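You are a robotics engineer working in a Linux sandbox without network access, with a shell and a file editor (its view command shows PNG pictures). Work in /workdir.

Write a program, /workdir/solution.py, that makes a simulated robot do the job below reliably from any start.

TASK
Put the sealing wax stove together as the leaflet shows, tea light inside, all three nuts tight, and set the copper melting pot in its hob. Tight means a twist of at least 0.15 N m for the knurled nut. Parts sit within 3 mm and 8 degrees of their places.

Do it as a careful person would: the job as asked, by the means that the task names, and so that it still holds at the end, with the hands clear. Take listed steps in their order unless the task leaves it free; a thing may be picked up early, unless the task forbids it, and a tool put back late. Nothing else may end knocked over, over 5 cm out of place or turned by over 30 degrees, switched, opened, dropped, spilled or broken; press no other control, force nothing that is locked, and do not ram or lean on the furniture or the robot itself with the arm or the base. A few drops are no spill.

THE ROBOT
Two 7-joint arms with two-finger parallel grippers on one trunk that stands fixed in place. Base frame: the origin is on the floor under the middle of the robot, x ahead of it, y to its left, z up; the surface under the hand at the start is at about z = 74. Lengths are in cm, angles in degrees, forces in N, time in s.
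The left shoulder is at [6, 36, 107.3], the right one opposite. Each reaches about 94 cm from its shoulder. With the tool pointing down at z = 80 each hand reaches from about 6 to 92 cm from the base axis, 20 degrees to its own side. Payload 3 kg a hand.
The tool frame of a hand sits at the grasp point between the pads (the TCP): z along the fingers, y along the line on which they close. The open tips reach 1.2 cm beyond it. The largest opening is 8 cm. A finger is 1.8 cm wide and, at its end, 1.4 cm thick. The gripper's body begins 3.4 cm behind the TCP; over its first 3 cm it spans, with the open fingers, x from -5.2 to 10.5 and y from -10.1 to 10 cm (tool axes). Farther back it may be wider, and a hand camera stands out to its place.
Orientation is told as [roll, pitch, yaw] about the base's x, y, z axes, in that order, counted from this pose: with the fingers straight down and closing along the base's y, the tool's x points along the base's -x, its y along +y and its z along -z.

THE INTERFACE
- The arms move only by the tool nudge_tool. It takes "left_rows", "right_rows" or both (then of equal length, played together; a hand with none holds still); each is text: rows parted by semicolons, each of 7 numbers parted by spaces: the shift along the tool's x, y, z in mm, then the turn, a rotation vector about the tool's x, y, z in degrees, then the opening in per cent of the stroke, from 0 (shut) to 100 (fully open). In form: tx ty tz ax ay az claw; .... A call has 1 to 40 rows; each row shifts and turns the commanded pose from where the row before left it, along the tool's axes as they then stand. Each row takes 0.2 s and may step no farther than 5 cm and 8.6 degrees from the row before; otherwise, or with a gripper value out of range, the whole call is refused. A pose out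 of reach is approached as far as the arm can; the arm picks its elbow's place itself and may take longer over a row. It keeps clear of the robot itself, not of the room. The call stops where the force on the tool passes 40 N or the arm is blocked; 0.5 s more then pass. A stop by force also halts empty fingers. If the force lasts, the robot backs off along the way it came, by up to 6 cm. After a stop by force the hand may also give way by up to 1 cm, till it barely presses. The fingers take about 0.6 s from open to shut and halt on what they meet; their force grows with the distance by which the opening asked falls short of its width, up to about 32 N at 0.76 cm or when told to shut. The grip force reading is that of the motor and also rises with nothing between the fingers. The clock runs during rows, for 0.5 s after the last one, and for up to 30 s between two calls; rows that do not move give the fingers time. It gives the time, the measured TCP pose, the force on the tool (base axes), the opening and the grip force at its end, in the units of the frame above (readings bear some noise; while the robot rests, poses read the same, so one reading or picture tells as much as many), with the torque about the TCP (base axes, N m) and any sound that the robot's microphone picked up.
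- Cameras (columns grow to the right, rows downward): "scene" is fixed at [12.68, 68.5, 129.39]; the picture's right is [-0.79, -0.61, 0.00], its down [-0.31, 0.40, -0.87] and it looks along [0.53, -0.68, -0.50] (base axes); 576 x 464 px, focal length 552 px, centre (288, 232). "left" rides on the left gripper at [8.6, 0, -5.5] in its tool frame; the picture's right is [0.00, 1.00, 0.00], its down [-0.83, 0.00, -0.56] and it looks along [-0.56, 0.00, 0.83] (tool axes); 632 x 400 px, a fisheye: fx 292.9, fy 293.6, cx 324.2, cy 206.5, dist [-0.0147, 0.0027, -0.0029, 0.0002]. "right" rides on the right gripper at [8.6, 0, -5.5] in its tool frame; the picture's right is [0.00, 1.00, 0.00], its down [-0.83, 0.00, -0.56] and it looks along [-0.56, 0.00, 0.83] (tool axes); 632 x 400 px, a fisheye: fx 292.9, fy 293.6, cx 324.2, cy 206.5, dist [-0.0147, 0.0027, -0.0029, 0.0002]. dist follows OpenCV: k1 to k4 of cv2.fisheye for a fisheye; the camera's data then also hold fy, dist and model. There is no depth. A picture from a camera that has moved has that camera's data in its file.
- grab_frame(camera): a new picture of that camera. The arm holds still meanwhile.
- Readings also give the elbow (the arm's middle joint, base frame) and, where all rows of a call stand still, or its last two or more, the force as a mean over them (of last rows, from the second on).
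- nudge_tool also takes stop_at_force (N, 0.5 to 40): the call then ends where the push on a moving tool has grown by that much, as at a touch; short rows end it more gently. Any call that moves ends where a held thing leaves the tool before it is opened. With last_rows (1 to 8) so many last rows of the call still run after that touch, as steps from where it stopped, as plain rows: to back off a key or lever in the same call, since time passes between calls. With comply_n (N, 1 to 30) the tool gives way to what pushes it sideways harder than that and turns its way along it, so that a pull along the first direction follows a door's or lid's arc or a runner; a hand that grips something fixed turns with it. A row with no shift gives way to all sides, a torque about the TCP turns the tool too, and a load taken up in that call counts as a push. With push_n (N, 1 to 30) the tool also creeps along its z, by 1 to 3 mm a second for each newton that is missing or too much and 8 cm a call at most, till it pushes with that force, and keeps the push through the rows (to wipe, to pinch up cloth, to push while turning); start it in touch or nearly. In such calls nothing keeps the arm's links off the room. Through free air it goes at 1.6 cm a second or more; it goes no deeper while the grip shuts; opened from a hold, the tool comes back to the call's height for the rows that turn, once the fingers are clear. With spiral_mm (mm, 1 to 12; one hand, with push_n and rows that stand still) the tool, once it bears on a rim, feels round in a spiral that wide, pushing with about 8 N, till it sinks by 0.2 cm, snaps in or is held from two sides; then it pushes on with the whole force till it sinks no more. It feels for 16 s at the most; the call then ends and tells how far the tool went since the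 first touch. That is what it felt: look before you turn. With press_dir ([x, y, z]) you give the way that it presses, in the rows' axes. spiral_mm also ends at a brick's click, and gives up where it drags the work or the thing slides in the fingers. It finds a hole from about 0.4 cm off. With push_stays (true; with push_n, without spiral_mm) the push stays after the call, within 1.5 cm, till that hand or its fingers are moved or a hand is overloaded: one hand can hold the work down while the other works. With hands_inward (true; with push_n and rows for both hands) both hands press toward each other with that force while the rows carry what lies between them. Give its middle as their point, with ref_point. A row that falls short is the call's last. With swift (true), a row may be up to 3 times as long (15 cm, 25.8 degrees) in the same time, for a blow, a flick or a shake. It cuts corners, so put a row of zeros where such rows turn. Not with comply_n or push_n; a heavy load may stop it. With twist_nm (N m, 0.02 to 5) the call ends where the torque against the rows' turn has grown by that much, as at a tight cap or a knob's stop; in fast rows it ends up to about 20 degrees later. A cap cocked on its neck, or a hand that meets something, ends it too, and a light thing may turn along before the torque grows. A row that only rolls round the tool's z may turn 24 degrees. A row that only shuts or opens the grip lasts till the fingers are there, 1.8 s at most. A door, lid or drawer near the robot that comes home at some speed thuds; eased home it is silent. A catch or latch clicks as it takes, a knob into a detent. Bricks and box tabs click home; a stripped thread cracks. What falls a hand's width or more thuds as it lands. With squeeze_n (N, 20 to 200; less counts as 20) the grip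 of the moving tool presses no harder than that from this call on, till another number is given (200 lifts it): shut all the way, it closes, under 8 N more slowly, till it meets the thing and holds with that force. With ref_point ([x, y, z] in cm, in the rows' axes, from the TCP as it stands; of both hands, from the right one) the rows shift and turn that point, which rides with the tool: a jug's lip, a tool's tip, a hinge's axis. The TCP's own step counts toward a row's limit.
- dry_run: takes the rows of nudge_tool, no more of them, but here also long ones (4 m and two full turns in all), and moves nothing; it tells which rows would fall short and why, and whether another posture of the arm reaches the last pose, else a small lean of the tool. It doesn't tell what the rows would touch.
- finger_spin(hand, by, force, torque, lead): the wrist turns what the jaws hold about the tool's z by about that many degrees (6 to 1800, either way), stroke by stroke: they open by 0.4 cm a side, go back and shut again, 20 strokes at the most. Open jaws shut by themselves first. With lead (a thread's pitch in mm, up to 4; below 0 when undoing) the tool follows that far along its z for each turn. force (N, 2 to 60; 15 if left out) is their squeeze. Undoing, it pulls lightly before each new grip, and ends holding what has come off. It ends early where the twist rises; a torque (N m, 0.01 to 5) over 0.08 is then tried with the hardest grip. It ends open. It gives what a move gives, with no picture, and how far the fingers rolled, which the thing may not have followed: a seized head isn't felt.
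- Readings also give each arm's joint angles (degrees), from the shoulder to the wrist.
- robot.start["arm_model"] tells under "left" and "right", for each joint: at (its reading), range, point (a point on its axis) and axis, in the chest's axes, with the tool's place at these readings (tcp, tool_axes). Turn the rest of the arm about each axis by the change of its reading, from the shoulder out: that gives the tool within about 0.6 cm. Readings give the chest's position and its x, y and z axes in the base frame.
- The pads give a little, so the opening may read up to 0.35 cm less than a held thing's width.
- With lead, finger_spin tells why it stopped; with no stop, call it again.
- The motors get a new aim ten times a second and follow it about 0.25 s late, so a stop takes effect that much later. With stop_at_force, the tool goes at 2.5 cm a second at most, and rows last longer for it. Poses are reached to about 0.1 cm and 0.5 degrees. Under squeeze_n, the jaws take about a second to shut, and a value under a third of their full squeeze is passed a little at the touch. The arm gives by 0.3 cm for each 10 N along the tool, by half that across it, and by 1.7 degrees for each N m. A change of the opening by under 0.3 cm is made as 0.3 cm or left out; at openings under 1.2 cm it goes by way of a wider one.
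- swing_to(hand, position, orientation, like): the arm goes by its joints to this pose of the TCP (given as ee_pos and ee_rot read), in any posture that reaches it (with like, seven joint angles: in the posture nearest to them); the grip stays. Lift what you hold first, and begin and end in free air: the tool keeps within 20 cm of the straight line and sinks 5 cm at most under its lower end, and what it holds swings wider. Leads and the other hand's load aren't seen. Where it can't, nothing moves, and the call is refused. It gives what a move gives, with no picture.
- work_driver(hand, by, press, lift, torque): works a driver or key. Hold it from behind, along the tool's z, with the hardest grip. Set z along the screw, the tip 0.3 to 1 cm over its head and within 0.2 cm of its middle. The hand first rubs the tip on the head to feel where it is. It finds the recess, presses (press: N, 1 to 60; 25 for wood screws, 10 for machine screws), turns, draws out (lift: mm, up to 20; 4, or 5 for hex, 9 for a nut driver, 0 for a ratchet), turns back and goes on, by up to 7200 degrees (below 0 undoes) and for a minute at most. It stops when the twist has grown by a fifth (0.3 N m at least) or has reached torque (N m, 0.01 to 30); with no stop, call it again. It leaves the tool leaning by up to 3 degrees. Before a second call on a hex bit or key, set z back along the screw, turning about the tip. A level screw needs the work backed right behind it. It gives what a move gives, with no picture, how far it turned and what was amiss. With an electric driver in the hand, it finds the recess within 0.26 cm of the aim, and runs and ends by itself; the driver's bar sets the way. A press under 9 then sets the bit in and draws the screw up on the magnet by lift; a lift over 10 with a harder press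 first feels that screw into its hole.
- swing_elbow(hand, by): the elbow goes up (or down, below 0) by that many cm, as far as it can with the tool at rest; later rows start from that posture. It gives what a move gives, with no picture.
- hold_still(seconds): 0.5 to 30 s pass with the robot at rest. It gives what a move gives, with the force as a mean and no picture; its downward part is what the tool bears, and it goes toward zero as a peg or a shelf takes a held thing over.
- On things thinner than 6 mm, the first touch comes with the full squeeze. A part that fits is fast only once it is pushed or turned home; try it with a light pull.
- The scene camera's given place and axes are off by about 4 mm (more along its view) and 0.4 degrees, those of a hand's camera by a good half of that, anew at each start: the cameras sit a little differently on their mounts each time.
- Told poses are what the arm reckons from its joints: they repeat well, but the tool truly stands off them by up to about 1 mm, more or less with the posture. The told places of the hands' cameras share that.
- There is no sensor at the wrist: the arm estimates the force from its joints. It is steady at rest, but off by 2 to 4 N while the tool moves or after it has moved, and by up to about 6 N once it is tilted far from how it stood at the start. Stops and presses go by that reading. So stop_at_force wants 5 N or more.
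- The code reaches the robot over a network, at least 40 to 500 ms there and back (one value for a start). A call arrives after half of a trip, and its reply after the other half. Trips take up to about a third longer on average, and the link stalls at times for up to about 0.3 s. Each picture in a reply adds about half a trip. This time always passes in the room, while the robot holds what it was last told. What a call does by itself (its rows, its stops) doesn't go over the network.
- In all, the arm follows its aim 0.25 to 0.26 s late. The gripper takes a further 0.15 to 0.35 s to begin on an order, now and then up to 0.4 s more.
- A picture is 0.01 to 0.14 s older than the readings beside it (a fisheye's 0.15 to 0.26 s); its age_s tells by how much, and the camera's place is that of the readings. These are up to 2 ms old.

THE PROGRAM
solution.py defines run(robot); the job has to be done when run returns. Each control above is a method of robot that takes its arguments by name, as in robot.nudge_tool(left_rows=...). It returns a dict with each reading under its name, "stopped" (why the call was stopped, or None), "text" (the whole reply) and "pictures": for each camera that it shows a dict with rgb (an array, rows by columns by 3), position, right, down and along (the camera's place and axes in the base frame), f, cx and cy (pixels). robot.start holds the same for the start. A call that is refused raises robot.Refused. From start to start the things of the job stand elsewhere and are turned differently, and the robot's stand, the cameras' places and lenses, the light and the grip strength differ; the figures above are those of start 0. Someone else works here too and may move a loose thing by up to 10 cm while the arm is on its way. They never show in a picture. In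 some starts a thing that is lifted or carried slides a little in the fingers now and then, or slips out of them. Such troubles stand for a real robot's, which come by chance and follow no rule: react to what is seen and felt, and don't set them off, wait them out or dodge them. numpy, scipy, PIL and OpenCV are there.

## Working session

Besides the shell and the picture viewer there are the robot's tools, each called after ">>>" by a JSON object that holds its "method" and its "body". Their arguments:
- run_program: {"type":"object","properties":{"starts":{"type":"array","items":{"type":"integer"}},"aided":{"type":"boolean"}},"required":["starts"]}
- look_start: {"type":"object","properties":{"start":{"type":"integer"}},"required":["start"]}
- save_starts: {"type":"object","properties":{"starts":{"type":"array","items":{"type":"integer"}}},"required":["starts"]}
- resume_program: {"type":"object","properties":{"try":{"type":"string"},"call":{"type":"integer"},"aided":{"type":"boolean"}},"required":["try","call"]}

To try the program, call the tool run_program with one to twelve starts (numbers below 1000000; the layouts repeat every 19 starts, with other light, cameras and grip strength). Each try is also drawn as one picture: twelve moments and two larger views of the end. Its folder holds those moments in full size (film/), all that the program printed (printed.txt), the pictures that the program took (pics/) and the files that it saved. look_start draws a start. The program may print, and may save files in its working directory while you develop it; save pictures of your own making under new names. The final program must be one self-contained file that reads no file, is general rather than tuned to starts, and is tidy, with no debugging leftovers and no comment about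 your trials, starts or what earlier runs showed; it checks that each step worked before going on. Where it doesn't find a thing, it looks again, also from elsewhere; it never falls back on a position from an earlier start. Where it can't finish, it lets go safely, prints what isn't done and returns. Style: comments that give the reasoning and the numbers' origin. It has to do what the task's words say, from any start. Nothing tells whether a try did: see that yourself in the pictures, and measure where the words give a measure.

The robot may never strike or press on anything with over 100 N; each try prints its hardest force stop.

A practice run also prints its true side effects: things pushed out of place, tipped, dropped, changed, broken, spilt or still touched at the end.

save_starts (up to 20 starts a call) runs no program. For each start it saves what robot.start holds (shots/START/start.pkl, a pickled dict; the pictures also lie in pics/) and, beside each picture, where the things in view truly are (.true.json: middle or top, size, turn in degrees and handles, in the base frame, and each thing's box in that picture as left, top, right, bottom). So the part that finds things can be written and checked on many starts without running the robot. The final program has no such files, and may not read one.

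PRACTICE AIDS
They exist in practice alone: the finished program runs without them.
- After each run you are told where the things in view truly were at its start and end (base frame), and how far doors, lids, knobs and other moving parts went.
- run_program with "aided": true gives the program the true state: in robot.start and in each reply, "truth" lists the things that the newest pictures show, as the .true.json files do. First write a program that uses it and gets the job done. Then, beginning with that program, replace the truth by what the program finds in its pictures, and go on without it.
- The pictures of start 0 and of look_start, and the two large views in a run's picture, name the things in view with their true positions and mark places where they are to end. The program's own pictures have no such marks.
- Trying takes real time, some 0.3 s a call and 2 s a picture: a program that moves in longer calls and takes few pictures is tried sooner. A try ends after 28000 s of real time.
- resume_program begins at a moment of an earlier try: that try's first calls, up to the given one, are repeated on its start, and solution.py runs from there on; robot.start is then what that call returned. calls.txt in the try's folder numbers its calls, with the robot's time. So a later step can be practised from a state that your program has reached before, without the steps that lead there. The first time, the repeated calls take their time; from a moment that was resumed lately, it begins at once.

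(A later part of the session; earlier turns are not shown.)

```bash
            missing = {k: COUNT[k] - sum(key[0] == k for key in self.mounted) for k in kinds}
            if not any(missing.values()):
                continue
            places = patches(views, kinds[-1], self.board.centre, 24, 50)
            places = places[self.board.near(places) & (span(places, self.base.pos) > 6)][:10]
            found = [max((recognise(views, k, p) for k in kinds), key=lambda q: q.support) for p in places]
            for part in sorted(found, key=lambda q: -q.support * q.fills(views)):
                apart = all(span(part.middle, q.middle) > 0.8 * (part.radius + q.radius) for q in self.loose)
                if missing[part.kind] and part.support > 0.5 and apart and TABLE < part.middle[2] < BOARD + 3:
                    missing[part.kind] -= 1
                    self.loose.append(part)

    def find_stove(self, views):
        found = []
        for place in patches(views, "hob" if ("plate", 0) in self.mounted else "base", self.board.centre, 20, 40)[:3]:
            if not self.mounted:
                found.append(recognise(views, "base", place))
                continue
            stove = self.stove().placed(at_height(place, BOARD), np.eye(3))
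            yaw = nearest(with_yaw(stove, views).yaw, self.base.yaw, 120)
            found.append(fit(stove.placed(stove.pos, about_z(yaw)), views, FLAT, (12, 9, 6, 4, 3, 2, 2)))
        if not found or max(part.support for part in found) < 0.4:
            raise Mishap("the stove's base is not to be seen")
        best = max(found, key=lambda part: part.support)
        self.base = Part("base", at_height(best.pos, BOARD), about_z(best.yaw))

    def calibrate(self):
        """Learns how each camera sits on its hand, from views all round the base."""
        for arm in self.arms:
            ahead = bearing(self.base.pos - arm.shoulder)
            ways = [(ahead + turn * arm.sign, distance, angle) for turn, distance, angle in
                    ((85, 19, 25), (50, 24, 45), (0, 17, 30), (-50, 22, 45), (-95, 21, 18), (-165, 19, 25))]
            views = self.views_of(self.use(arm), self.base.pos + 3 * UP, ways)
            base = fit(self.base, views, FLAT + (0, 0, 0, 0.03, 0.03, 0), (10, 8, 6, 4, 3, 2, 2), calibrate=True)
            if base.support < 0.6:
                arm.camera.error = np.zeros(6)
                raise Mishap("the base was not where it had been seen")
            self.base = Part("base", base.pos, base.axes)

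    def examine(self, arm, part):
        """Looks closely at a loose part, from two sides, and brings its pose up to date."""
        ahead = bearing(part.middle - arm.shoulder)
        turns = (-40, 40) if arm.rpy[2] < ahead else (40, -40)
        views = self.views_of(arm, part.middle, [(ahead + turn, 18, 30) for turn in turns])
        reach = part.radius + 2
        found = [recognise(views, part.kind, p) for p in patches(views, part.kind, part.middle, reach, reach)[:2]]
        found = [p for p in found if p.support > 0.6 and span(p.middle, part.middle) < 2.5]
        if not found:
            raise Mishap(f"the {part.kind} is no longer where it was seen")
        best = max(found, key=lambda p: p.support)
        part.pos, part.axes = best.pos, best.axes

    def inspect(self, arm):
        """Looks at the stove from two sides and brings its pose up to date."""
        ahead = bearing(self.base.pos - arm.shoulder)
        turns = (-40, 40) if arm.rpy[2] < ahead else (40, -40)
        views = self.views_of(arm, self.base.pos + 5 * UP, [(ahead + turn, 19, 22) for turn in turns])
        stove = self.stove().placed(self.base.pos, about_z(self.base.yaw))
        stove = fit(stove, views, FLAT, (12, 8, 5, 3, 2, 2))
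        if stove.support < 0.5:
            raise Mishap("the stove is no longer where it was seen")
        self.base = Part("base", stove.pos, stove.axes)
        return views

    def measure(self, views, part):
        """Fits a part that should be on the stove; the rest of the stove may hide some of it."""
        for view in views:
            view.cover = view.cover + [self.stove()]
        part = fit(part, views, np.array([0.5, 0.5, 0.5, 0.03, 0.03, 0.1]), (6, 4, 3, 2, 2))
        for view in views:
            view.cover = view.cover[:-1]
        return part

    # ------------------------------------------------------------ taking and putting down

    def room(self, arm, tcp, rpy, opening, obstacles):
        """The hand's least distance from things in this pose; below 0 if it cannot be there."""
        if min(arm.slack(tcp, rpy), arm.slack(at_height(tcp, TRAVEL), rpy)) < 0.7:
            return -1.0
        points = hand_points(tcp, rpy, opening)
        over = points[:, 2] - self.board.floor(points)
        fingers = len(points) - len(HAND_SKIN)
        if over[:fingers].min() < 0.0 or over[fingers:].min() < 0.5:
            return -1.0
        return gap_to(points, obstacles)

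    def choose_grasp(self, arm, part, pitches):
        """The roomiest, most upright grasp, or None."""
        grip, obstacles, grasps = GRIPS[part.kind], self.obstacles(but=part), []
        if part.kind == "pillar" and part.tilt > 45:        # either end may become the top
            ends = [part, part.placed(part.point(UP * part.height), part.axes @ np.diag([1, -1, -1]))]
        else:
            ends = [part]
        for end in ends:
            for point, rpy in grasp_poses(end, pitches):
                axes = tool_axes(rpy)
                later = np.degrees(np.arctan2(end.axes[:, 2] @ axes[:, 0], -end.axes[:, 2] @ axes[:, 2]))
                if not (-42 if part.kind == "pillar" else -25) <= later <= (75 if part.kind == "pillar" else 33):
                    continue        # the pitch with which the part would stand upright
                tips = hand_points(point - grip.depth * axes[:, 2], rpy, grip.opening)[:-len(HAND_SKIN)]
                back = max(0.0, 0.12 - (tips[:, 2] - self.board.floor(tips)).min()) / -axes[2, 2]
                tcp = point - (grip.depth + back) * axes[:, 2]
                room = self.room(arm, tcp, rpy, grip.opening, obstacles)
                if room > 0.25 and back < 1.45 - grip.depth:
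                    twist = abs(nearest(rpy[2] - bearing(tcp - arm.shoulder), 0))
                    cost = abs(later) / 16 + abs(rpy[1]) / 48 + twist / 180 + 2 * back - min(room, 1.2) * 2
                    grasps.append(Grasp(tcp, rpy, grip.opening, cost + 0.5 * (arm.slack(tcp, rpy) < 2)))
                    grasps[-1] = (grasps[-1], end)
        if not grasps:
            return None
        grasp, end = min(grasps, key=lambda pair: pair[0].cost)
        part.pos, part.axes = end.pos, end.axes
        return grasp

    def pick(self, arm, part, grasp):
        grip = GRIPS[part.kind]
        arm.claw = 100 * grasp.opening / STROKE
        # Fast to where the tips still clear a pillar that may have been put in the way, then by feel.
        arm.travel(at_height(grasp.tcp, max(grasp.tcp[2] + 3, 82.0)), grasp.rpy, height=88.0, exact=True)
        if arm.feel(grasp.tcp, grasp.rpy, force=7) and arm.pos[2] > grasp.tcp[2] + 0.2:
            raise Mishap(f"the fingers met something on their way down to the {part.kind}")
        held = part.within(arm.pos, arm.axes)
        arm.shut(grip.squeeze)
        if abs(arm.opening - grip.width) > 0.3:
            raise Mishap(f"the fingers did not close on the {part.kind}")
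        points = [held.point(about_z(third) @ grip.point) for third in (0, 120, 240)]
        held.pos[1] -= min(points, key=np.linalg.norm)[1]        # the jaws centre what they grip
        self.held, self.holder = held, arm
        if part is not self.base:
            self.loose.remove(part)
        self.first_sight = self.watch(arm)
        if self.first_sight.support < 0.4:
            raise Mishap(f"the {part.kind} is not in the fingers as it should be")
        arm.move(arm.pos + 1.0 * UP, step=0.5)

    def watch(self, arm):
        """The held part as the hand's own camera sees it, in the tool frame."""
        view = arm.look()
        seen = fit(self.held.carried(view.tcp, view.axes), [view], np.array([0.5, 0.2, 0.5, 0.03, 0.15, 0.1]),
                   (10, 7, 5, 3, 2, 2), frame=view.axes)
        held = seen.within(view.tcp, view.axes)
        held.support = seen.support
        return held

    def follow_slide(self, arm):
        """Checks that the part is still held, and takes up any way that it has slid since."""
        if abs(arm.opening - GRIPS[self.held.kind].width) > 0.3:
            raise Mishap(f"the {self.held.kind} is no longer in the fingers")
        seen, first = self.watch(arm), self.first_sight
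        turn = seen.axes @ first.axes.T
        if np.linalg.norm(seen.pos - first.pos) > 0.15 or Rotation.from_matrix(turn).magnitude() > 0.05:
            self.held = self.held.placed(self.held.pos + seen.pos - first.pos, turn @ self.held.axes)
            self.first_sight = seen
            return True
        return False

    def release(self, arm, play=0.6):
        """Opens by so much a side and draws the hand straight up."""
        arm.open(arm.opening + 2 * play)
        self.held = self.holder = None
        arm.move(arm.pos + 2.5 * UP, step=0.8)

    def stand(self, arm, spots):
        """Stands the held part on the first of these spots that leaves the hand room."""
        obstacles = self.obstacles(but=self.base if self.held.kind == "base" else None)
        opening = GRIPS[self.held.kind].opening
        for spot in spots:
            yaws = arm.rpy[2] + np.array(sorted(range(-180, 180, 15), key=abs))
            yaw = next((y for y in yaws if self.room(arm, *tool_for(self.held, spot, y), opening, obstacles) > 0.6), None)
            if yaw is not None:
                break
        else:
            raise Mishap(f"there is no free place for the {self.held.kind}")
        arm.travel(*tool_for(self.held, spot + 2.0 * UP, yaw))
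        self.follow_slide(arm)
        arm.move(*tool_for(self.held, spot + 1.0 * UP, yaw), step=1.0)
        arm.feel(*tool_for(self.held, spot - 0.3 * UP, yaw), step=0.2)
        part = self.held.carried(arm.pos, arm.axes)
        part = Part(part.kind, at_height(part.pos, BOARD), about_z(part.yaw))
        self.release(arm)
        if part.kind == "base":
            self.base = part
        else:
            self.loose.append(part)

    def free_spots(self, arm, part):
        """Places on the board where the part is easy to take again, the nearest first."""
        spots = self.board.point(*np.mgrid[-13:10, -35:36].reshape(2, -1).astype(float))
        columns = np.array(self.obstacles(but=part))
        free = (span(spots[:, None], columns) - columns[:, 3]).min(1) > part.radius + 2.5
        free &= (self.board.inset(spots) > part.radius + 1.2) & (span(spots, arm.shoulder) < 76)
        free &= span(spots, self.site) > part.radius + 12.5
        return spots[free][np.argsort(span(spots[free], part.middle))]

    def shift(self, arm, part):
        """Moves a part that lies askew, far off or in the way to a better place."""
        grasp = self.choose_grasp(arm, part, ANY_PITCH)
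        if grasp is None:
            raise Mishap(f"the {part.kind} cannot be gripped where it lies")
        spots = self.free_spots(arm, part)
        self.pick(arm, part, grasp)
        self.stand(arm, spots)

    def take(self, kind):
        """Ends with a part of this kind in a hand, gripped as the stove needs it."""
        for _ in range(3):
            parts = [p for p in self.loose if p.kind == kind]
            if not parts:
                raise Mishap(f"no {kind} is to be seen")
            part = min(parts, key=lambda p: span(p.pos, self.base.pos))
            arm = self.best_arm(part.middle)
            self.examine(arm, part)
            grasp = self.choose_grasp(arm, part, GRIPS[kind].pitches) if part.tilt < 8 else None
            if grasp:
                self.pick(arm, part, grasp)
                return arm
            self.shift(arm, part)
        raise Mishap(f"the {kind} would not come to lie well")

    # ------------------------------------------------------------ the steps

    def choose_site(self):
        """Where to build: flat on the board, and with every stud in upright reach of both hands."""
        def fit_for_work(spots, overhang, reach):
            plate = self.board.point(-6.0, 18.0)
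            near = np.max([span(spots, arm.shoulder) for arm in self.arms], 0) < reach
            return near & (self.board.inset(spots) > 6.6 - overhang) & (span(spots, plate) > 13.5)

        if self.base.tilt < 1.5 and fit_for_work(self.base.pos, 0.7, 75.0):
            return self.base.pos
        spots = self.board.point(*np.mgrid[-8:8:0.5, -30:30:0.5].reshape(2, -1))
        spots = spots[fit_for_work(spots, 0.0, 74.5)]
        if not len(spots):
            raise Mishap("there is no place to build that both hands reach")
        cost = np.max([span(spots, arm.shoulder) for arm in self.arms], 0) / 5
        for part in self.loose:
            gap = span(spots, part.middle) - part.radius
            cost += (gap < 8.5) * (20 if part.kind == "plate" else 2) + ramp(gap, 12, 8.5)
        return spots[cost.argmin()]

    def set_base(self):
        self.site = self.choose_site()
        for part in [p for p in self.loose if span(p.middle, self.site) - p.radius < 8.5 - 1.5 * (p.kind == "plate")]:
            arm = self.best_arm(part.middle)
            self.examine(arm, part)
            self.shift(arm, part)
        if span(self.site, self.base.pos) > 0.5:
            arm = self.best_arm(self.base.pos)
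            self.examine(arm, self.base)
            grasp = self.choose_grasp(arm, self.base, (0, -8, -16, -24))
            if grasp is None:
                raise Mishap("the base cannot be gripped where it stands")
            self.pick(arm, self.base, grasp)
            self.stand(arm, [self.site])
            self.calibrate()

    def placing_yaw(self, arm, kind, seat):
        """The tool's yaw for seating the held part."""
        if kind == "plate":             # its holes over the studs
            yaws = seat.yaw - self.held.carried(LEVEL, righted(self.held)).yaw + np.arange(0, 360, 120)
        elif kind == "tea light":       # the camera's stalk over one stud, the body between the others
            yaws = seat.yaw + np.arange(60, 360, 120)
        elif kind == "pot":             # each finger 30 degrees from the nearest nut
            yaws = seat.yaw + np.arange(0, 360, 60)
        else:
            yaws = np.arange(0, 360, 15)
        obstacles = self.obstacles()
        if kind == "plate":
            obstacles = [c for c in obstacles if span(np.array(c), seat.pos) > 5]
        elif COUNT[kind] == 3:
            obstacles = [c for c in obstacles if span(np.array(c), seat.pos) > 0.5]

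        def cost(yaw):
            room = self.room(arm, *tool_for(self.held, seat.pos, yaw), arm.opening + 0.6, obstacles)
            return abs(nearest(yaw - bearing(seat.pos - arm.shoulder), 0)) / 180 - 4 * min(room, 0.4)
        return min(yaws, key=cost)

    def lower_onto(self, arm, kind, stud):
        """Brings the held part over its place and lowers it by feel; tells whether it went home."""
        self.inspect(arm)
        seat = self.seat(kind, stud)
        over = at_height(seat.pos, BOARD + STUD_TIP + 1.0)
        yaw = self.placing_yaw(arm, kind, seat)
        arm.travel(*tool_for(self.held, over, yaw))
        if self.follow_slide(arm) or kind == "plate":
            yaw = self.placing_yaw(arm, kind, seat)
        start = at_height(seat.pos, max(BOARD + ENTRY[kind] + 0.5, over[2] * (kind == "tea light")))
        # The holes have 0.8 mm of play and the studs a point, so steps of 1.5 mm leave no gap.
        for hop in [LEVEL, *(0.15 * heading(yaw + np.array([0, 180, 90, 270])))]:
            arm.move(*tool_for(self.held, start + hop, yaw), step=1.0, exact=True)
            goal = tool_for(self.held, seat.pos + hop - 0.25 * UP, yaw)
            for force in (6, 9):
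                arm.feel(*goal, step=0.3, force=force)
                high = self.held.carried(arm.pos, arm.axes).pos[2] - seat.pos[2]
                if high < 0.25:
                    return True
                if abs(high + seat.pos[2] - BOARD - ENTRY[kind]) < 0.4:
                    break               # it bears on the rim or the stud's tip
        arm.move(arm.pos + 2 * UP, step=1.0)
        return False

    def is_seated(self, arm, kind, stud):
        views = self.inspect(arm)
        seat = self.seat(kind, stud)
        part = self.measure(views, seat)
        if part.support < 0.5 or span(part.pos, seat.pos) > 0.25 or abs(part.pos[2] - seat.pos[2]) > 0.3:
            return False
        self.mounted[kind, stud] = self.base.local(seat.pos)
        return True

    def mount(self, kind, stud):
        arm = self.take(kind)
        if not any(self.lower_onto(arm, kind, stud) for _ in range(3)):
            raise Mishap(f"the {kind} would not go into its place")
        self.release(arm, 0.25 if kind == "pot" else 0.55)
        if not self.is_seated(arm, kind, stud):
            raise Mishap(f"the {kind} does not sit in its place")
        if kind == "nut":
            self.run_down(arm, stud)

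    # ------------------------------------------------------------ the nuts

    def around_nut(self, arm, stud, yaw):
        """Brings the open fingers down round a nut, their tips 0.5 over the plate."""
        tcp = self.base.point(STUDS[stud] + UP * (HOB + 1.7))
        rpy = np.array([0.0, 0.0, yaw])
        arm.claw = 100 * 3.8 / STROKE
        arm.travel(tcp + 2.5 * UP, rpy, height=88.0, exact=True)
        if arm.feel(tcp, rpy, force=7) and arm.pos[2] > tcp[2] + 0.3:
            raise Mishap("the fingers met something on their way down to the nut")
        return tcp

    def grip_nut(self, arm):
        arm.shut(26)
        if abs(arm.opening - GRIPS["nut"].width) > 0.3:
            raise Mishap("the fingers did not close on the nut")

    def run_down(self, arm, stud):
        """Turns a nut five of its six turns. Once it bit, it would spin the loose stove along."""
        strokes, sweep = 7, 5 * 360 / 7
        start = arm.mid_yaw(self.base.point(STUDS[stud])) + sweep / 2
        tcp = self.around_nut(arm, stud, start)
        for stroke in range(strokes):
            if stroke:
                arm.roll(-sweep)
                arm.move(tcp, (0, 0, start), exact=True) if np.linalg.norm(arm.pos - tcp) > 0.12 else None
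            self.grip_nut(arm)
            arm.roll(sweep)
            arm.open(3.8)
        arm.move(arm.pos + 2.5 * UP, step=0.8)
        self.mounted["nut", stud] = STUDS[stud] + UP * (HOB + 0.1)

    def plan_hold(self, stud):
        """Which hand turns the nut and through which yaws, and how the other holds the plate down.

        The holding hand leans away from the turning one, camera outward, and presses with the
        edge of its shut fingertips, far from the nut so as to have a long lever.
        """
        tcp = self.base.point(STUDS[stud] + UP * (HOB + 1.7))
        obstacles = [c for c in self.obstacles() if span(np.array(c), self.base.pos) > 0.5]
        plans = []
        for worker, helper in (self.arms, self.arms[::-1]):
            yaws = worker.mid_yaw(tcp) + np.arange(-130, 131, 10)
            for around in bearing(tcp - self.base.pos) + np.arange(160, 201, 10):
                spot = self.base.pos + 5.0 * heading(around) + UP * HOB
                for outward in helper.sign * np.arange(35, 156, 15):
                    if abs(nearest(outward - around, 0)) > 65:
                        continue
                    rpy = np.array([0.0, -42.0, outward + 180])
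                    press = spot - tool_axes(rpy) @ (0.9, 0, 1.2)
                    if self.room(helper, press, rpy, 0.0, obstacles) < 0.4:
                        continue
                    free = hand_gaps(hand_points(press, rpy, 0.0), tcp, yaws) > 1.5
                    runs = np.split(np.arange(len(yaws)), np.flatnonzero(np.diff(free)) + 1)
                    for run in (r for r in runs if free[r[0]] and len(r) > 4):
                        low, high = yaws[run[0]], yaws[run[-1]]
                        merit = min(high - low, 150) + min(worker.slack(tcp, LEVEL), 4) * 5
                        merit -= abs(nearest(outward - around, 0)) / 3 + abs(abs(outward) - 90) / 3
                        plans.append((merit, worker, helper, press, rpy, low, high))
        if not plans:
            raise Mishap("the stove cannot be held where it stands")
        return max(plans, key=lambda plan: plan[0])[1:]

    def tighten(self, stud):
        worker, helper, press, rpy, low, high = self.plan_hold(stud)
        self.inspect(self.use(worker))
        again = self.plan_hold(stud)
        if again[0] is worker:
            _, _, press, rpy, low, high = again
        sweep = min(high - low, 150)
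        start = (low + high + sweep) / 2
        tcp = self.around_nut(worker, stud, start - sweep / 2)
        outside = press - 12 * heading(rpy[2]) + 6 * UP
        helper.claw = 0.0
        helper.move(helper.home, rpy)
        helper.move(press + 1.5 * UP, rpy, via=[(outside, rpy)], exact=True)
        helper.feel(press - 0.6 * UP, rpy, step=0.2)
        if abs(helper.pos[2] - press[2]) > 0.7:
            raise Mishap("the holding hand did not come to rest on the plate")
        helper.send(helper.rest(3), push_n=12, push_stays=True, press_dir=(helper.axes.T @ -UP).round(3).tolist())
        turned, firm = 0.0, 0
        while firm < 2 and turned < 4 * 360:
            worker.roll(worker.rpy[2] - start)
            self.grip_nut(worker)
            worker.roll(sweep, row=8.0, twist_nm=0.25)
            turned += max(start - worker.rpy[2], 30)
            # The arm's torque reading drifts as it moves, but not as the fingers open: the step
            # in it is the twist that the nut withstood.
            twist = worker.torque()
            worker.open(3.8)
            twist -= worker.torque()
            firm = firm + 1 if twist > TIGHT else 0
        helper.move(helper.pos + 1.5 * UP, step=0.5)
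        helper.move(helper.home, rpy, via=[(outside, rpy)])
        worker.move(worker.pos + 2.5 * UP, step=0.8)
        if firm < 2:
            raise Mishap("the nut does not come tight")
        self.mounted["nut", stud] = STUDS[stud] + UP * HOB

    # ------------------------------------------------------------ the whole

    def free_hands(self):
        """Puts down what is still held and draws both hands up."""
        arm = self.holder
        if arm and abs(arm.opening - GRIPS[self.held.kind].width) < 0.3:
            spots = [self.site] if self.held.kind == "base" else self.free_spots(arm, self.held.carried(arm.pos, arm.axes))
            self.stand(arm, spots)
        self.held = self.holder = None
        for arm in self.arms:
            if arm.pos[2] < 87:
                if arm.claw == 0 and arm.opening > 0.3:
                    arm.open(arm.opening + 1.0)
                arm.move(at_height(arm.pos, 88.0), step=1.5)

    def attempt(self, name, step, *details, tries=5):
        """Does a step; after a mishap it frees the hands, looks at everything anew and tries again."""
        for count in range(tries):
            try:
                if count:
                    self.free_hands()
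                if count or not self.loose and not self.mounted:
                    self.survey()
                if count and step == self.mount and self.is_seated(self.best_arm(self.base.pos), *details):
                    return
                return step(*details)
            except Mishap as mishap:
                print(f"{name}: {mishap}")
        raise GiveUp(name)

    def steps(self):
        """The leaflet's order."""
        steps = [("base", self.set_base), ("tea light", self.mount, "tea light", 0)]
        steps += [(f"pillar {k + 1}", self.mount, "pillar", k) for k in range(3)]
        steps += [("hob plate", self.mount, "plate", 0)]
        steps += [(f"nut {k + 1}", self.mount, "nut", k) for k in range(3)]
        steps += [(f"tightening nut {k + 1}", self.tighten, k) for k in range(3)]
        return steps + [("melting pot", self.mount, "pot", 0)]


def run(robot):
    job = Job(robot)
    steps = job.steps()
    try:
        while steps:
            job.attempt(*steps[0])
            steps.pop(0)
    except GiveUp:
        pass
    try:
        job.free_hands()
        job.use(None)
    except Mishap as mishap:
        print(f"taking the hands away: {mishap}")
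    print("Not done: " + ", ".join(step[0] for step in steps) if steps else "The stove is built.")
E
python - <<'E'
s=open('/workdir/src/c_arm.py').read()
s=s.replace('''    def open(self, width):''','''    def roll(self, angle, row=23.0, **options):
        """Turns the hand about its fingers' axis, clockwise from above."""
        count = int(abs(angle) / row) + 1
        return self.send([[0, 0, 0, 0, 0, angle / count, self.claw]] * count, **options)

    def torque(self):
        """The torque on the resting tool about the vertical."""
        self.readings.update(self.robot.hold_still(seconds=0.5))
        return self.reading("torque")[2]

    def open(self, width):''')
s=s.replace("np.array([58.0, 33.0 * self.sign - 3.0, 102.0])","np.array([56.0, 38.0 * self.sign, 102.0])")
open('/workdir/src/c_arm.py','w').write(s)
s=open('/workdir/src/b_vision.py').read()
s=s.replace('''    def outline(self, eye):''','''    def fills(self, views):
        """How well the colour inside its outline fits its material."""
        drum = self.drums[0]
        points = self.point(0.6 * drum.r * heading(np.arange(0.0, 360.0, 30.0)) + UP * drum.z1)
        return plan_view(views, drum.stuff, points).mean()

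    def outline(self, eye):''')
open('/workdir/src/b_vision.py','w').write(s)
E
cat > dev/hook.py <<'E'

# ======== development hooks
import pickle,traceback
_LOG=[];_T=[None];_TAG=[''];_J=[None];_F=open('trace.txt','w')
_K={'base':'stove base','tea light':'tea light','pillar':'brass pillar','plate':'hob plate','nut':'knurled nut','pot':'copper melting pot'}
np.set_printoptions(precision=2,suppress=True,linewidth=200)
def _p(*a): print('%6.1f'%_J[0].readings['time'],*a,file=_F,flush=True)
def _tr(part):
    T=[t for t in _T[0] or [] if t['name']==_K[part.kind]]
    if not T: return 'no truth'
    m=part.point(UP*{'base':4.15,'tea light':.8}.get(part.kind,part.height/2)); t=min(T,key=lambda t:np.linalg.norm(t['centre']-m))
    return 'err %s tilt %.0f/%d'%(m-t['centre'],part.tilt,t['tilt'])+(' dyaw %.1f'%((part.yaw-t['yaw']-90+60)%120-60) if part.kind in('base','plate') else '')
class _Spy:
    def __init__(s,r): s.r=r; s.start=r.start; s.n=0
    def __getattr__(s,n):
        f=getattr(s.r,n)
        def g(**k):
            r=f(**k); s.n+=1
            if n=='grab_frame': _T[0]=r.get('truth')
            else:
                x=[l for l in r['text'].split('\n') if not l.startswith(('time','left_','right_','chest')) and 'joints allow' not in l and l.strip()]
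                if r['stopped'] or r.get('sound'): _p('  #%d'%s.n,'STOP' if r['stopped'] else '',(r['stopped'] or '')[:70],r.get('sound',''))
                elif x and any('short' in l or 'sound' in l or 'hear' in l for l in x): _p('  #%d'%s.n,str(x)[:200])
            return r
        return g
_vi=View.__init__
def _vinit(s,pic,cam,tcp,axes,op):
    _vi(s,pic,cam,tcp,axes,op); J=_J[0]
    p=dict(pic); p['rgb']=cv2.imencode('.png',pic['rgb'])[1].tobytes()
    _LOG.append(dict(tag=_TAG[0],pic=p,side='left' if cam is J.arms[0].camera else 'right',pos=tcp,axes=axes,op=op,truth=_T[0],err=cam.error.copy(),pine=cam.pine,t=J.readings['time'],call=J.robot.n,
      held=J.held and (J.held.kind,J.held.pos.copy(),J.held.axes.copy()),base=J.base and (J.base.pos,J.base.axes),mounted=dict(J.mounted)))
View.__init__=_vinit
def _wrap(name,after=None,before=None,cls=None):
    cls=cls or Job; f=getattr(cls,name)
    def g(s,*a,**k):
        old=_TAG[0]
        if name in('overview','calibrate','examine','inspect','watch'): _TAG[0]=name
        if before: before(s,*a,**k)
        try: r=f(s,*a,**k)
        except Mishap as e:
            if not getattr(e,'seen',0): e.seen=1; _p('!! MISHAP in',name,e,'pic',len(_LOG)-1,'call',_J[0].robot.n,[(x.pos,x.rpy,x.opening) for x in _J[0].arms])
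            raise
        finally: _TAG[0]=old
        if after: after(s,r,*a,**k)
        return r
    setattr(cls,name,g)
_wrap('overview')
_wrap('attempt',before=lambda s,n,*a,**k:_p('==',n,'call',s.robot.n))
_wrap('survey',lambda s,r:_p('survey',' '.join('%s(%.0f,%.0f|%.2f%s)'%(p.kind[:3],*p.pos[:2],p.support,' t%d'%p.tilt if p.tilt>5 else '') for p in s.loose)))
_wrap('calibrate',lambda s,r:_p('calib',[np.r_[a.camera.error[:3],np.degrees(a.camera.error[3:])] for a in s.arms],_tr(s.base)))
_wrap('examine',lambda s,r,a,p:_p(' examine',a.side,p.kind,p.pos,_tr(p)))
_wrap('inspect',lambda s,r,a:_p(' inspect',s.base.pos[:2],'%.0f'%s.base.yaw,_tr(s.base)))
_wrap('measure',lambda s,r,v,p:_p(' measure',p.kind,'%.2f'%r.support,r.pos-p.pos,_tr(r)))
_wrap('watch',lambda s,r,a:_p(' watch pic',len(_LOG)-1,'%.2f'%r.support,'op %.2f'%a.opening,'seen',_tr(r.carried(a.pos,a.axes)),'| model',_tr(s.held.carried(a.pos,a.axes))))
_wrap('follow_slide',lambda s,r,a:r and _p(' SLIDE',_tr(s.held.carried(a.pos,a.axes))))
_wrap('pick',before=lambda s,a,p,g:_p(' pick',p.kind,g.tcp,g.rpy))
_wrap('choose_site',lambda s,r:_p(' site',r,'base',s.base.pos))
_wrap('stand',lambda s,r,a,sp:_p(' stood at',a.pos))
_wrap('lower_onto',lambda s,r,a,k,st:_p(' lowered',r,a.pos,a.rpy,'high %.2f'%(s.held.carried(a.pos,a.axes).pos[2]-s.seat(k,st).pos[2])))
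_wrap('plan_hold',lambda s,r,st:_p(' hold',r[0].side,r[2],r[3],r[4].round(),r[5].round()))
def _nut(s):
    if not _T[0]: return ''
    J=_J[0]; J.robot.grab_frame(camera=s.side); b=[t for t in _T[0] if t['name']=='stove base']; n=[t for t in _T[0] if t['name']=='knurled nut']
    if not b or not n: return ''
    n=min(n,key=lambda t:np.linalg.norm(t['centre']-s.pos)); return 'nut %s %d rel %d base %s %d'%(n['centre'],n['yaw'],(n['yaw']-b[0]['yaw'])%360,b[0]['centre'][:2],b[0]['yaw'])
_wrap('roll',lambda s,r,an,**k:s.claw==0 and _p('  roll %.0f'%an,r,s.pos,s.rpy,s.reading('force'),_nut(s)),cls=Arm)
_wrap('torque',lambda s,r:_p('  torque',r,s.opening),cls=Arm)
for _n in('move','feel','send'): _wrap(_n,cls=Arm)
for _n in('run_down','tighten','mount','set_base','take','shift','free_hands'): _wrap(_n)
_ji=Job.__init__
def _jinit(s,r): _ji(s,r); _J[0]=s
Job.__init__=_jinit
_run=run
def run(robot):
    try: _run(_Spy(robot))
    except Exception: print(traceback.format_exc()[-700:])
    finally: pickle.dump(_LOG,open('log.pkl','wb'))
E
cat > build.sh <<'E'
#!/bin/sh
cd /workdir; cat src/a_head.py src/b_vision.py src/c_arm.py src/d_plan.py src/e_job.py > core.py
if [ "$1" = final ]; then cp core.py solution.py; else cat core.py dev/hook.py > solution.py; fi
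python -m py_compile solution.py; wc -l core.py
E
chmod +x build.sh; ./build.sh
cat > dev/t6.py <<'E'
exec(open('dev/load.py').read()); exec(open('core.py').read())
import json
class Fake:
    def __init__(s,n): s.start=pickle.load(open(f'shots/{n}/start.pkl','rb'))
for n in range(19):
    T=json.load(open(f'shots/{n}/pics/000_scene.true.json')); T=T if isinstance(T,list) else T['things']
    J=Job(Fake(n)); bd=[t for t in T if 'work board' in t['name']]; pl=[t for t in T if 'hob' in t['name']][0]
    J.board=Board.__new__(Board); J.board.axes=about_z(pl['yaw']+90); J.board.centre=at_height(pl['centre']-J.board.axes@[-6,18,0],0)
    for t in T:
        k=KIND.get(t['name'])
        if k=='base': J.base=Part(k,at_height(t['centre'],BOARD),rotation([0,np.radians(t['tilt']),0])@about_z(t['yaw']+90))
        elif k: J.loose.append(lying(k,np.array(t['centre']),t['tilt'],180)); J.loose[-1].axes=J.loose[-1].axes@(about_z(t['yaw']+90) if k=='plate' else np.eye(3))
    t0=time.time(); J.site=J.choose_site(); o=[]
    best=lambda p:min(J.arms,key=lambda a:span(p,a.shoulder))
    for p in [p for p in J.loose if span(p.middle,J.site)-p.radius<8.5-1.5*(p.kind=='plate')]:
        g=J.choose_grasp(best(p.pos),p,ANY_PITCH); sp=J.free_spots(best(p.pos),p); o.append('clear %s %s'%(p.kind,g and g.rpy[1:].round())); p.pos=sp[0]; p.axes=np.eye(3)
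    if span(J.site,J.base.pos)>.5:
        g=J.choose_grasp(best(J.base.pos),J.base,(0,-8,-16,-24)); o.append('BASE %s'%(g and g.rpy[1:].round())); J.base=Part('base',J.site,J.base.axes)
    for k in COUNT:
        for st,p in enumerate(sorted([p for p in J.loose if p.kind==k],key=lambda p:span(p.pos,J.base.pos))):
            g=J.choose_grasp(best(p.pos),p,GRIPS[k].pitches) if p.tilt<8 else None
            if g is None: g=J.choose_grasp(best(p.pos),p,ANY_PITCH); o.append('shift %s t%d %s %d'%(k,p.tilt,g and g.rpy[1:].round(),len(J.free_spots(best(p.pos),p))))
            elif g.rpy[1] and k!='tea light': o.append('%s p%d'%(k,g.rpy[1]))
            J.loose.remove(p); J.mounted[k,st]=J.base.local(J.seat(k,st).pos)
        if k=='nut':
            for st in range(3):
                J.mounted['nut',st]=STUDS[st]+UP*HOB
            for st in range(3):
                try: h=J.plan_hold(st); o.append('%s%d'%(h[0].side[0],h[5]-h[4]))
                except Mishap: o.append('NOHOLD')
    print(n,J.site[:2],' | '.join(o),'%.0fs'%(time.time()-t0))
E
python dev/t6.py
```

```text
1301 core.py
0 [70.93  0.23] BASE [  0. -23.] | shift tea light t25 [-24. 360.] 181 | nut p-16 | NOHOLD | r59 | l60 2s
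1 [66.5   1.46] clear nut [ 0 30] | BASE [-8. 41.] | l50 | r60 | l60 2s
2 [65.5  5.6] pillar p-8 | nut p-8 | l60 | r60 | l60 2s
3 [64.9 -9.7] l60 | r60 | l60 2s
4 [67.8 -5.6] shift nut t49 [ 48. 180.] 463 | l60 | r60 | l60 2s
5 [71.  0.] BASE [ 0. -9.] | r59 | l60 | r60 2s
6 [63.5  8.4] r50 | l60 | r60 3s
7 [67.2  4. ] pillar p-8 | nut p-16 | r60 | l60 | r60 3s
8 [61.5 -1. ] BASE [ 0. 19.] | l60 | r60 | r60 3s
9 [67.18 -1.03] BASE [  0. -61.] | r40 | r60 | l60 2s
10 [ 60.73 -14.34] BASE [ 0. 17.] | r70 | l60 | r50 2s
11 [62.2 -5.5] clear pillar [ 0 30] | BASE [ 0. 35.] | l50 | l60 | r60 3s
12 [67.3  0. ] clear pillar [ 0 30] | BASE [  0. -35.] | shift nut t49 [ 48. 180.] 299 | shift nut t49 [ 48. 180.] 311 | l60 | r50 | r60 3s
13 [61.65 -0.02] BASE [ 0. 30.] | l59 | l50 | r60 3s
14 [ 61.38 -12.22] BASE [ 0. 24.] | nut p-8 | l50 | r60 | l59 2s
15 [61.46 -7.92] BASE [  0. -27.] | shift tea light t27 [-24. 360.] 131 | nut p-16 | l60 | r60 | r60 2s
16 [61.5 -1. ] BASE [ 0. 32.] | r60 | l60 | l40 3s
17 [ 61.5 -10.5] clear nut [ 0 45] | BASE [ 0. 36.] | r60 | l60 | l60 3s
18 [61.6 -8. ] BASE [ 0. 16.] | shift nut t34 [-24. 360.] 184 | r60 | l60 | l60 2s
```

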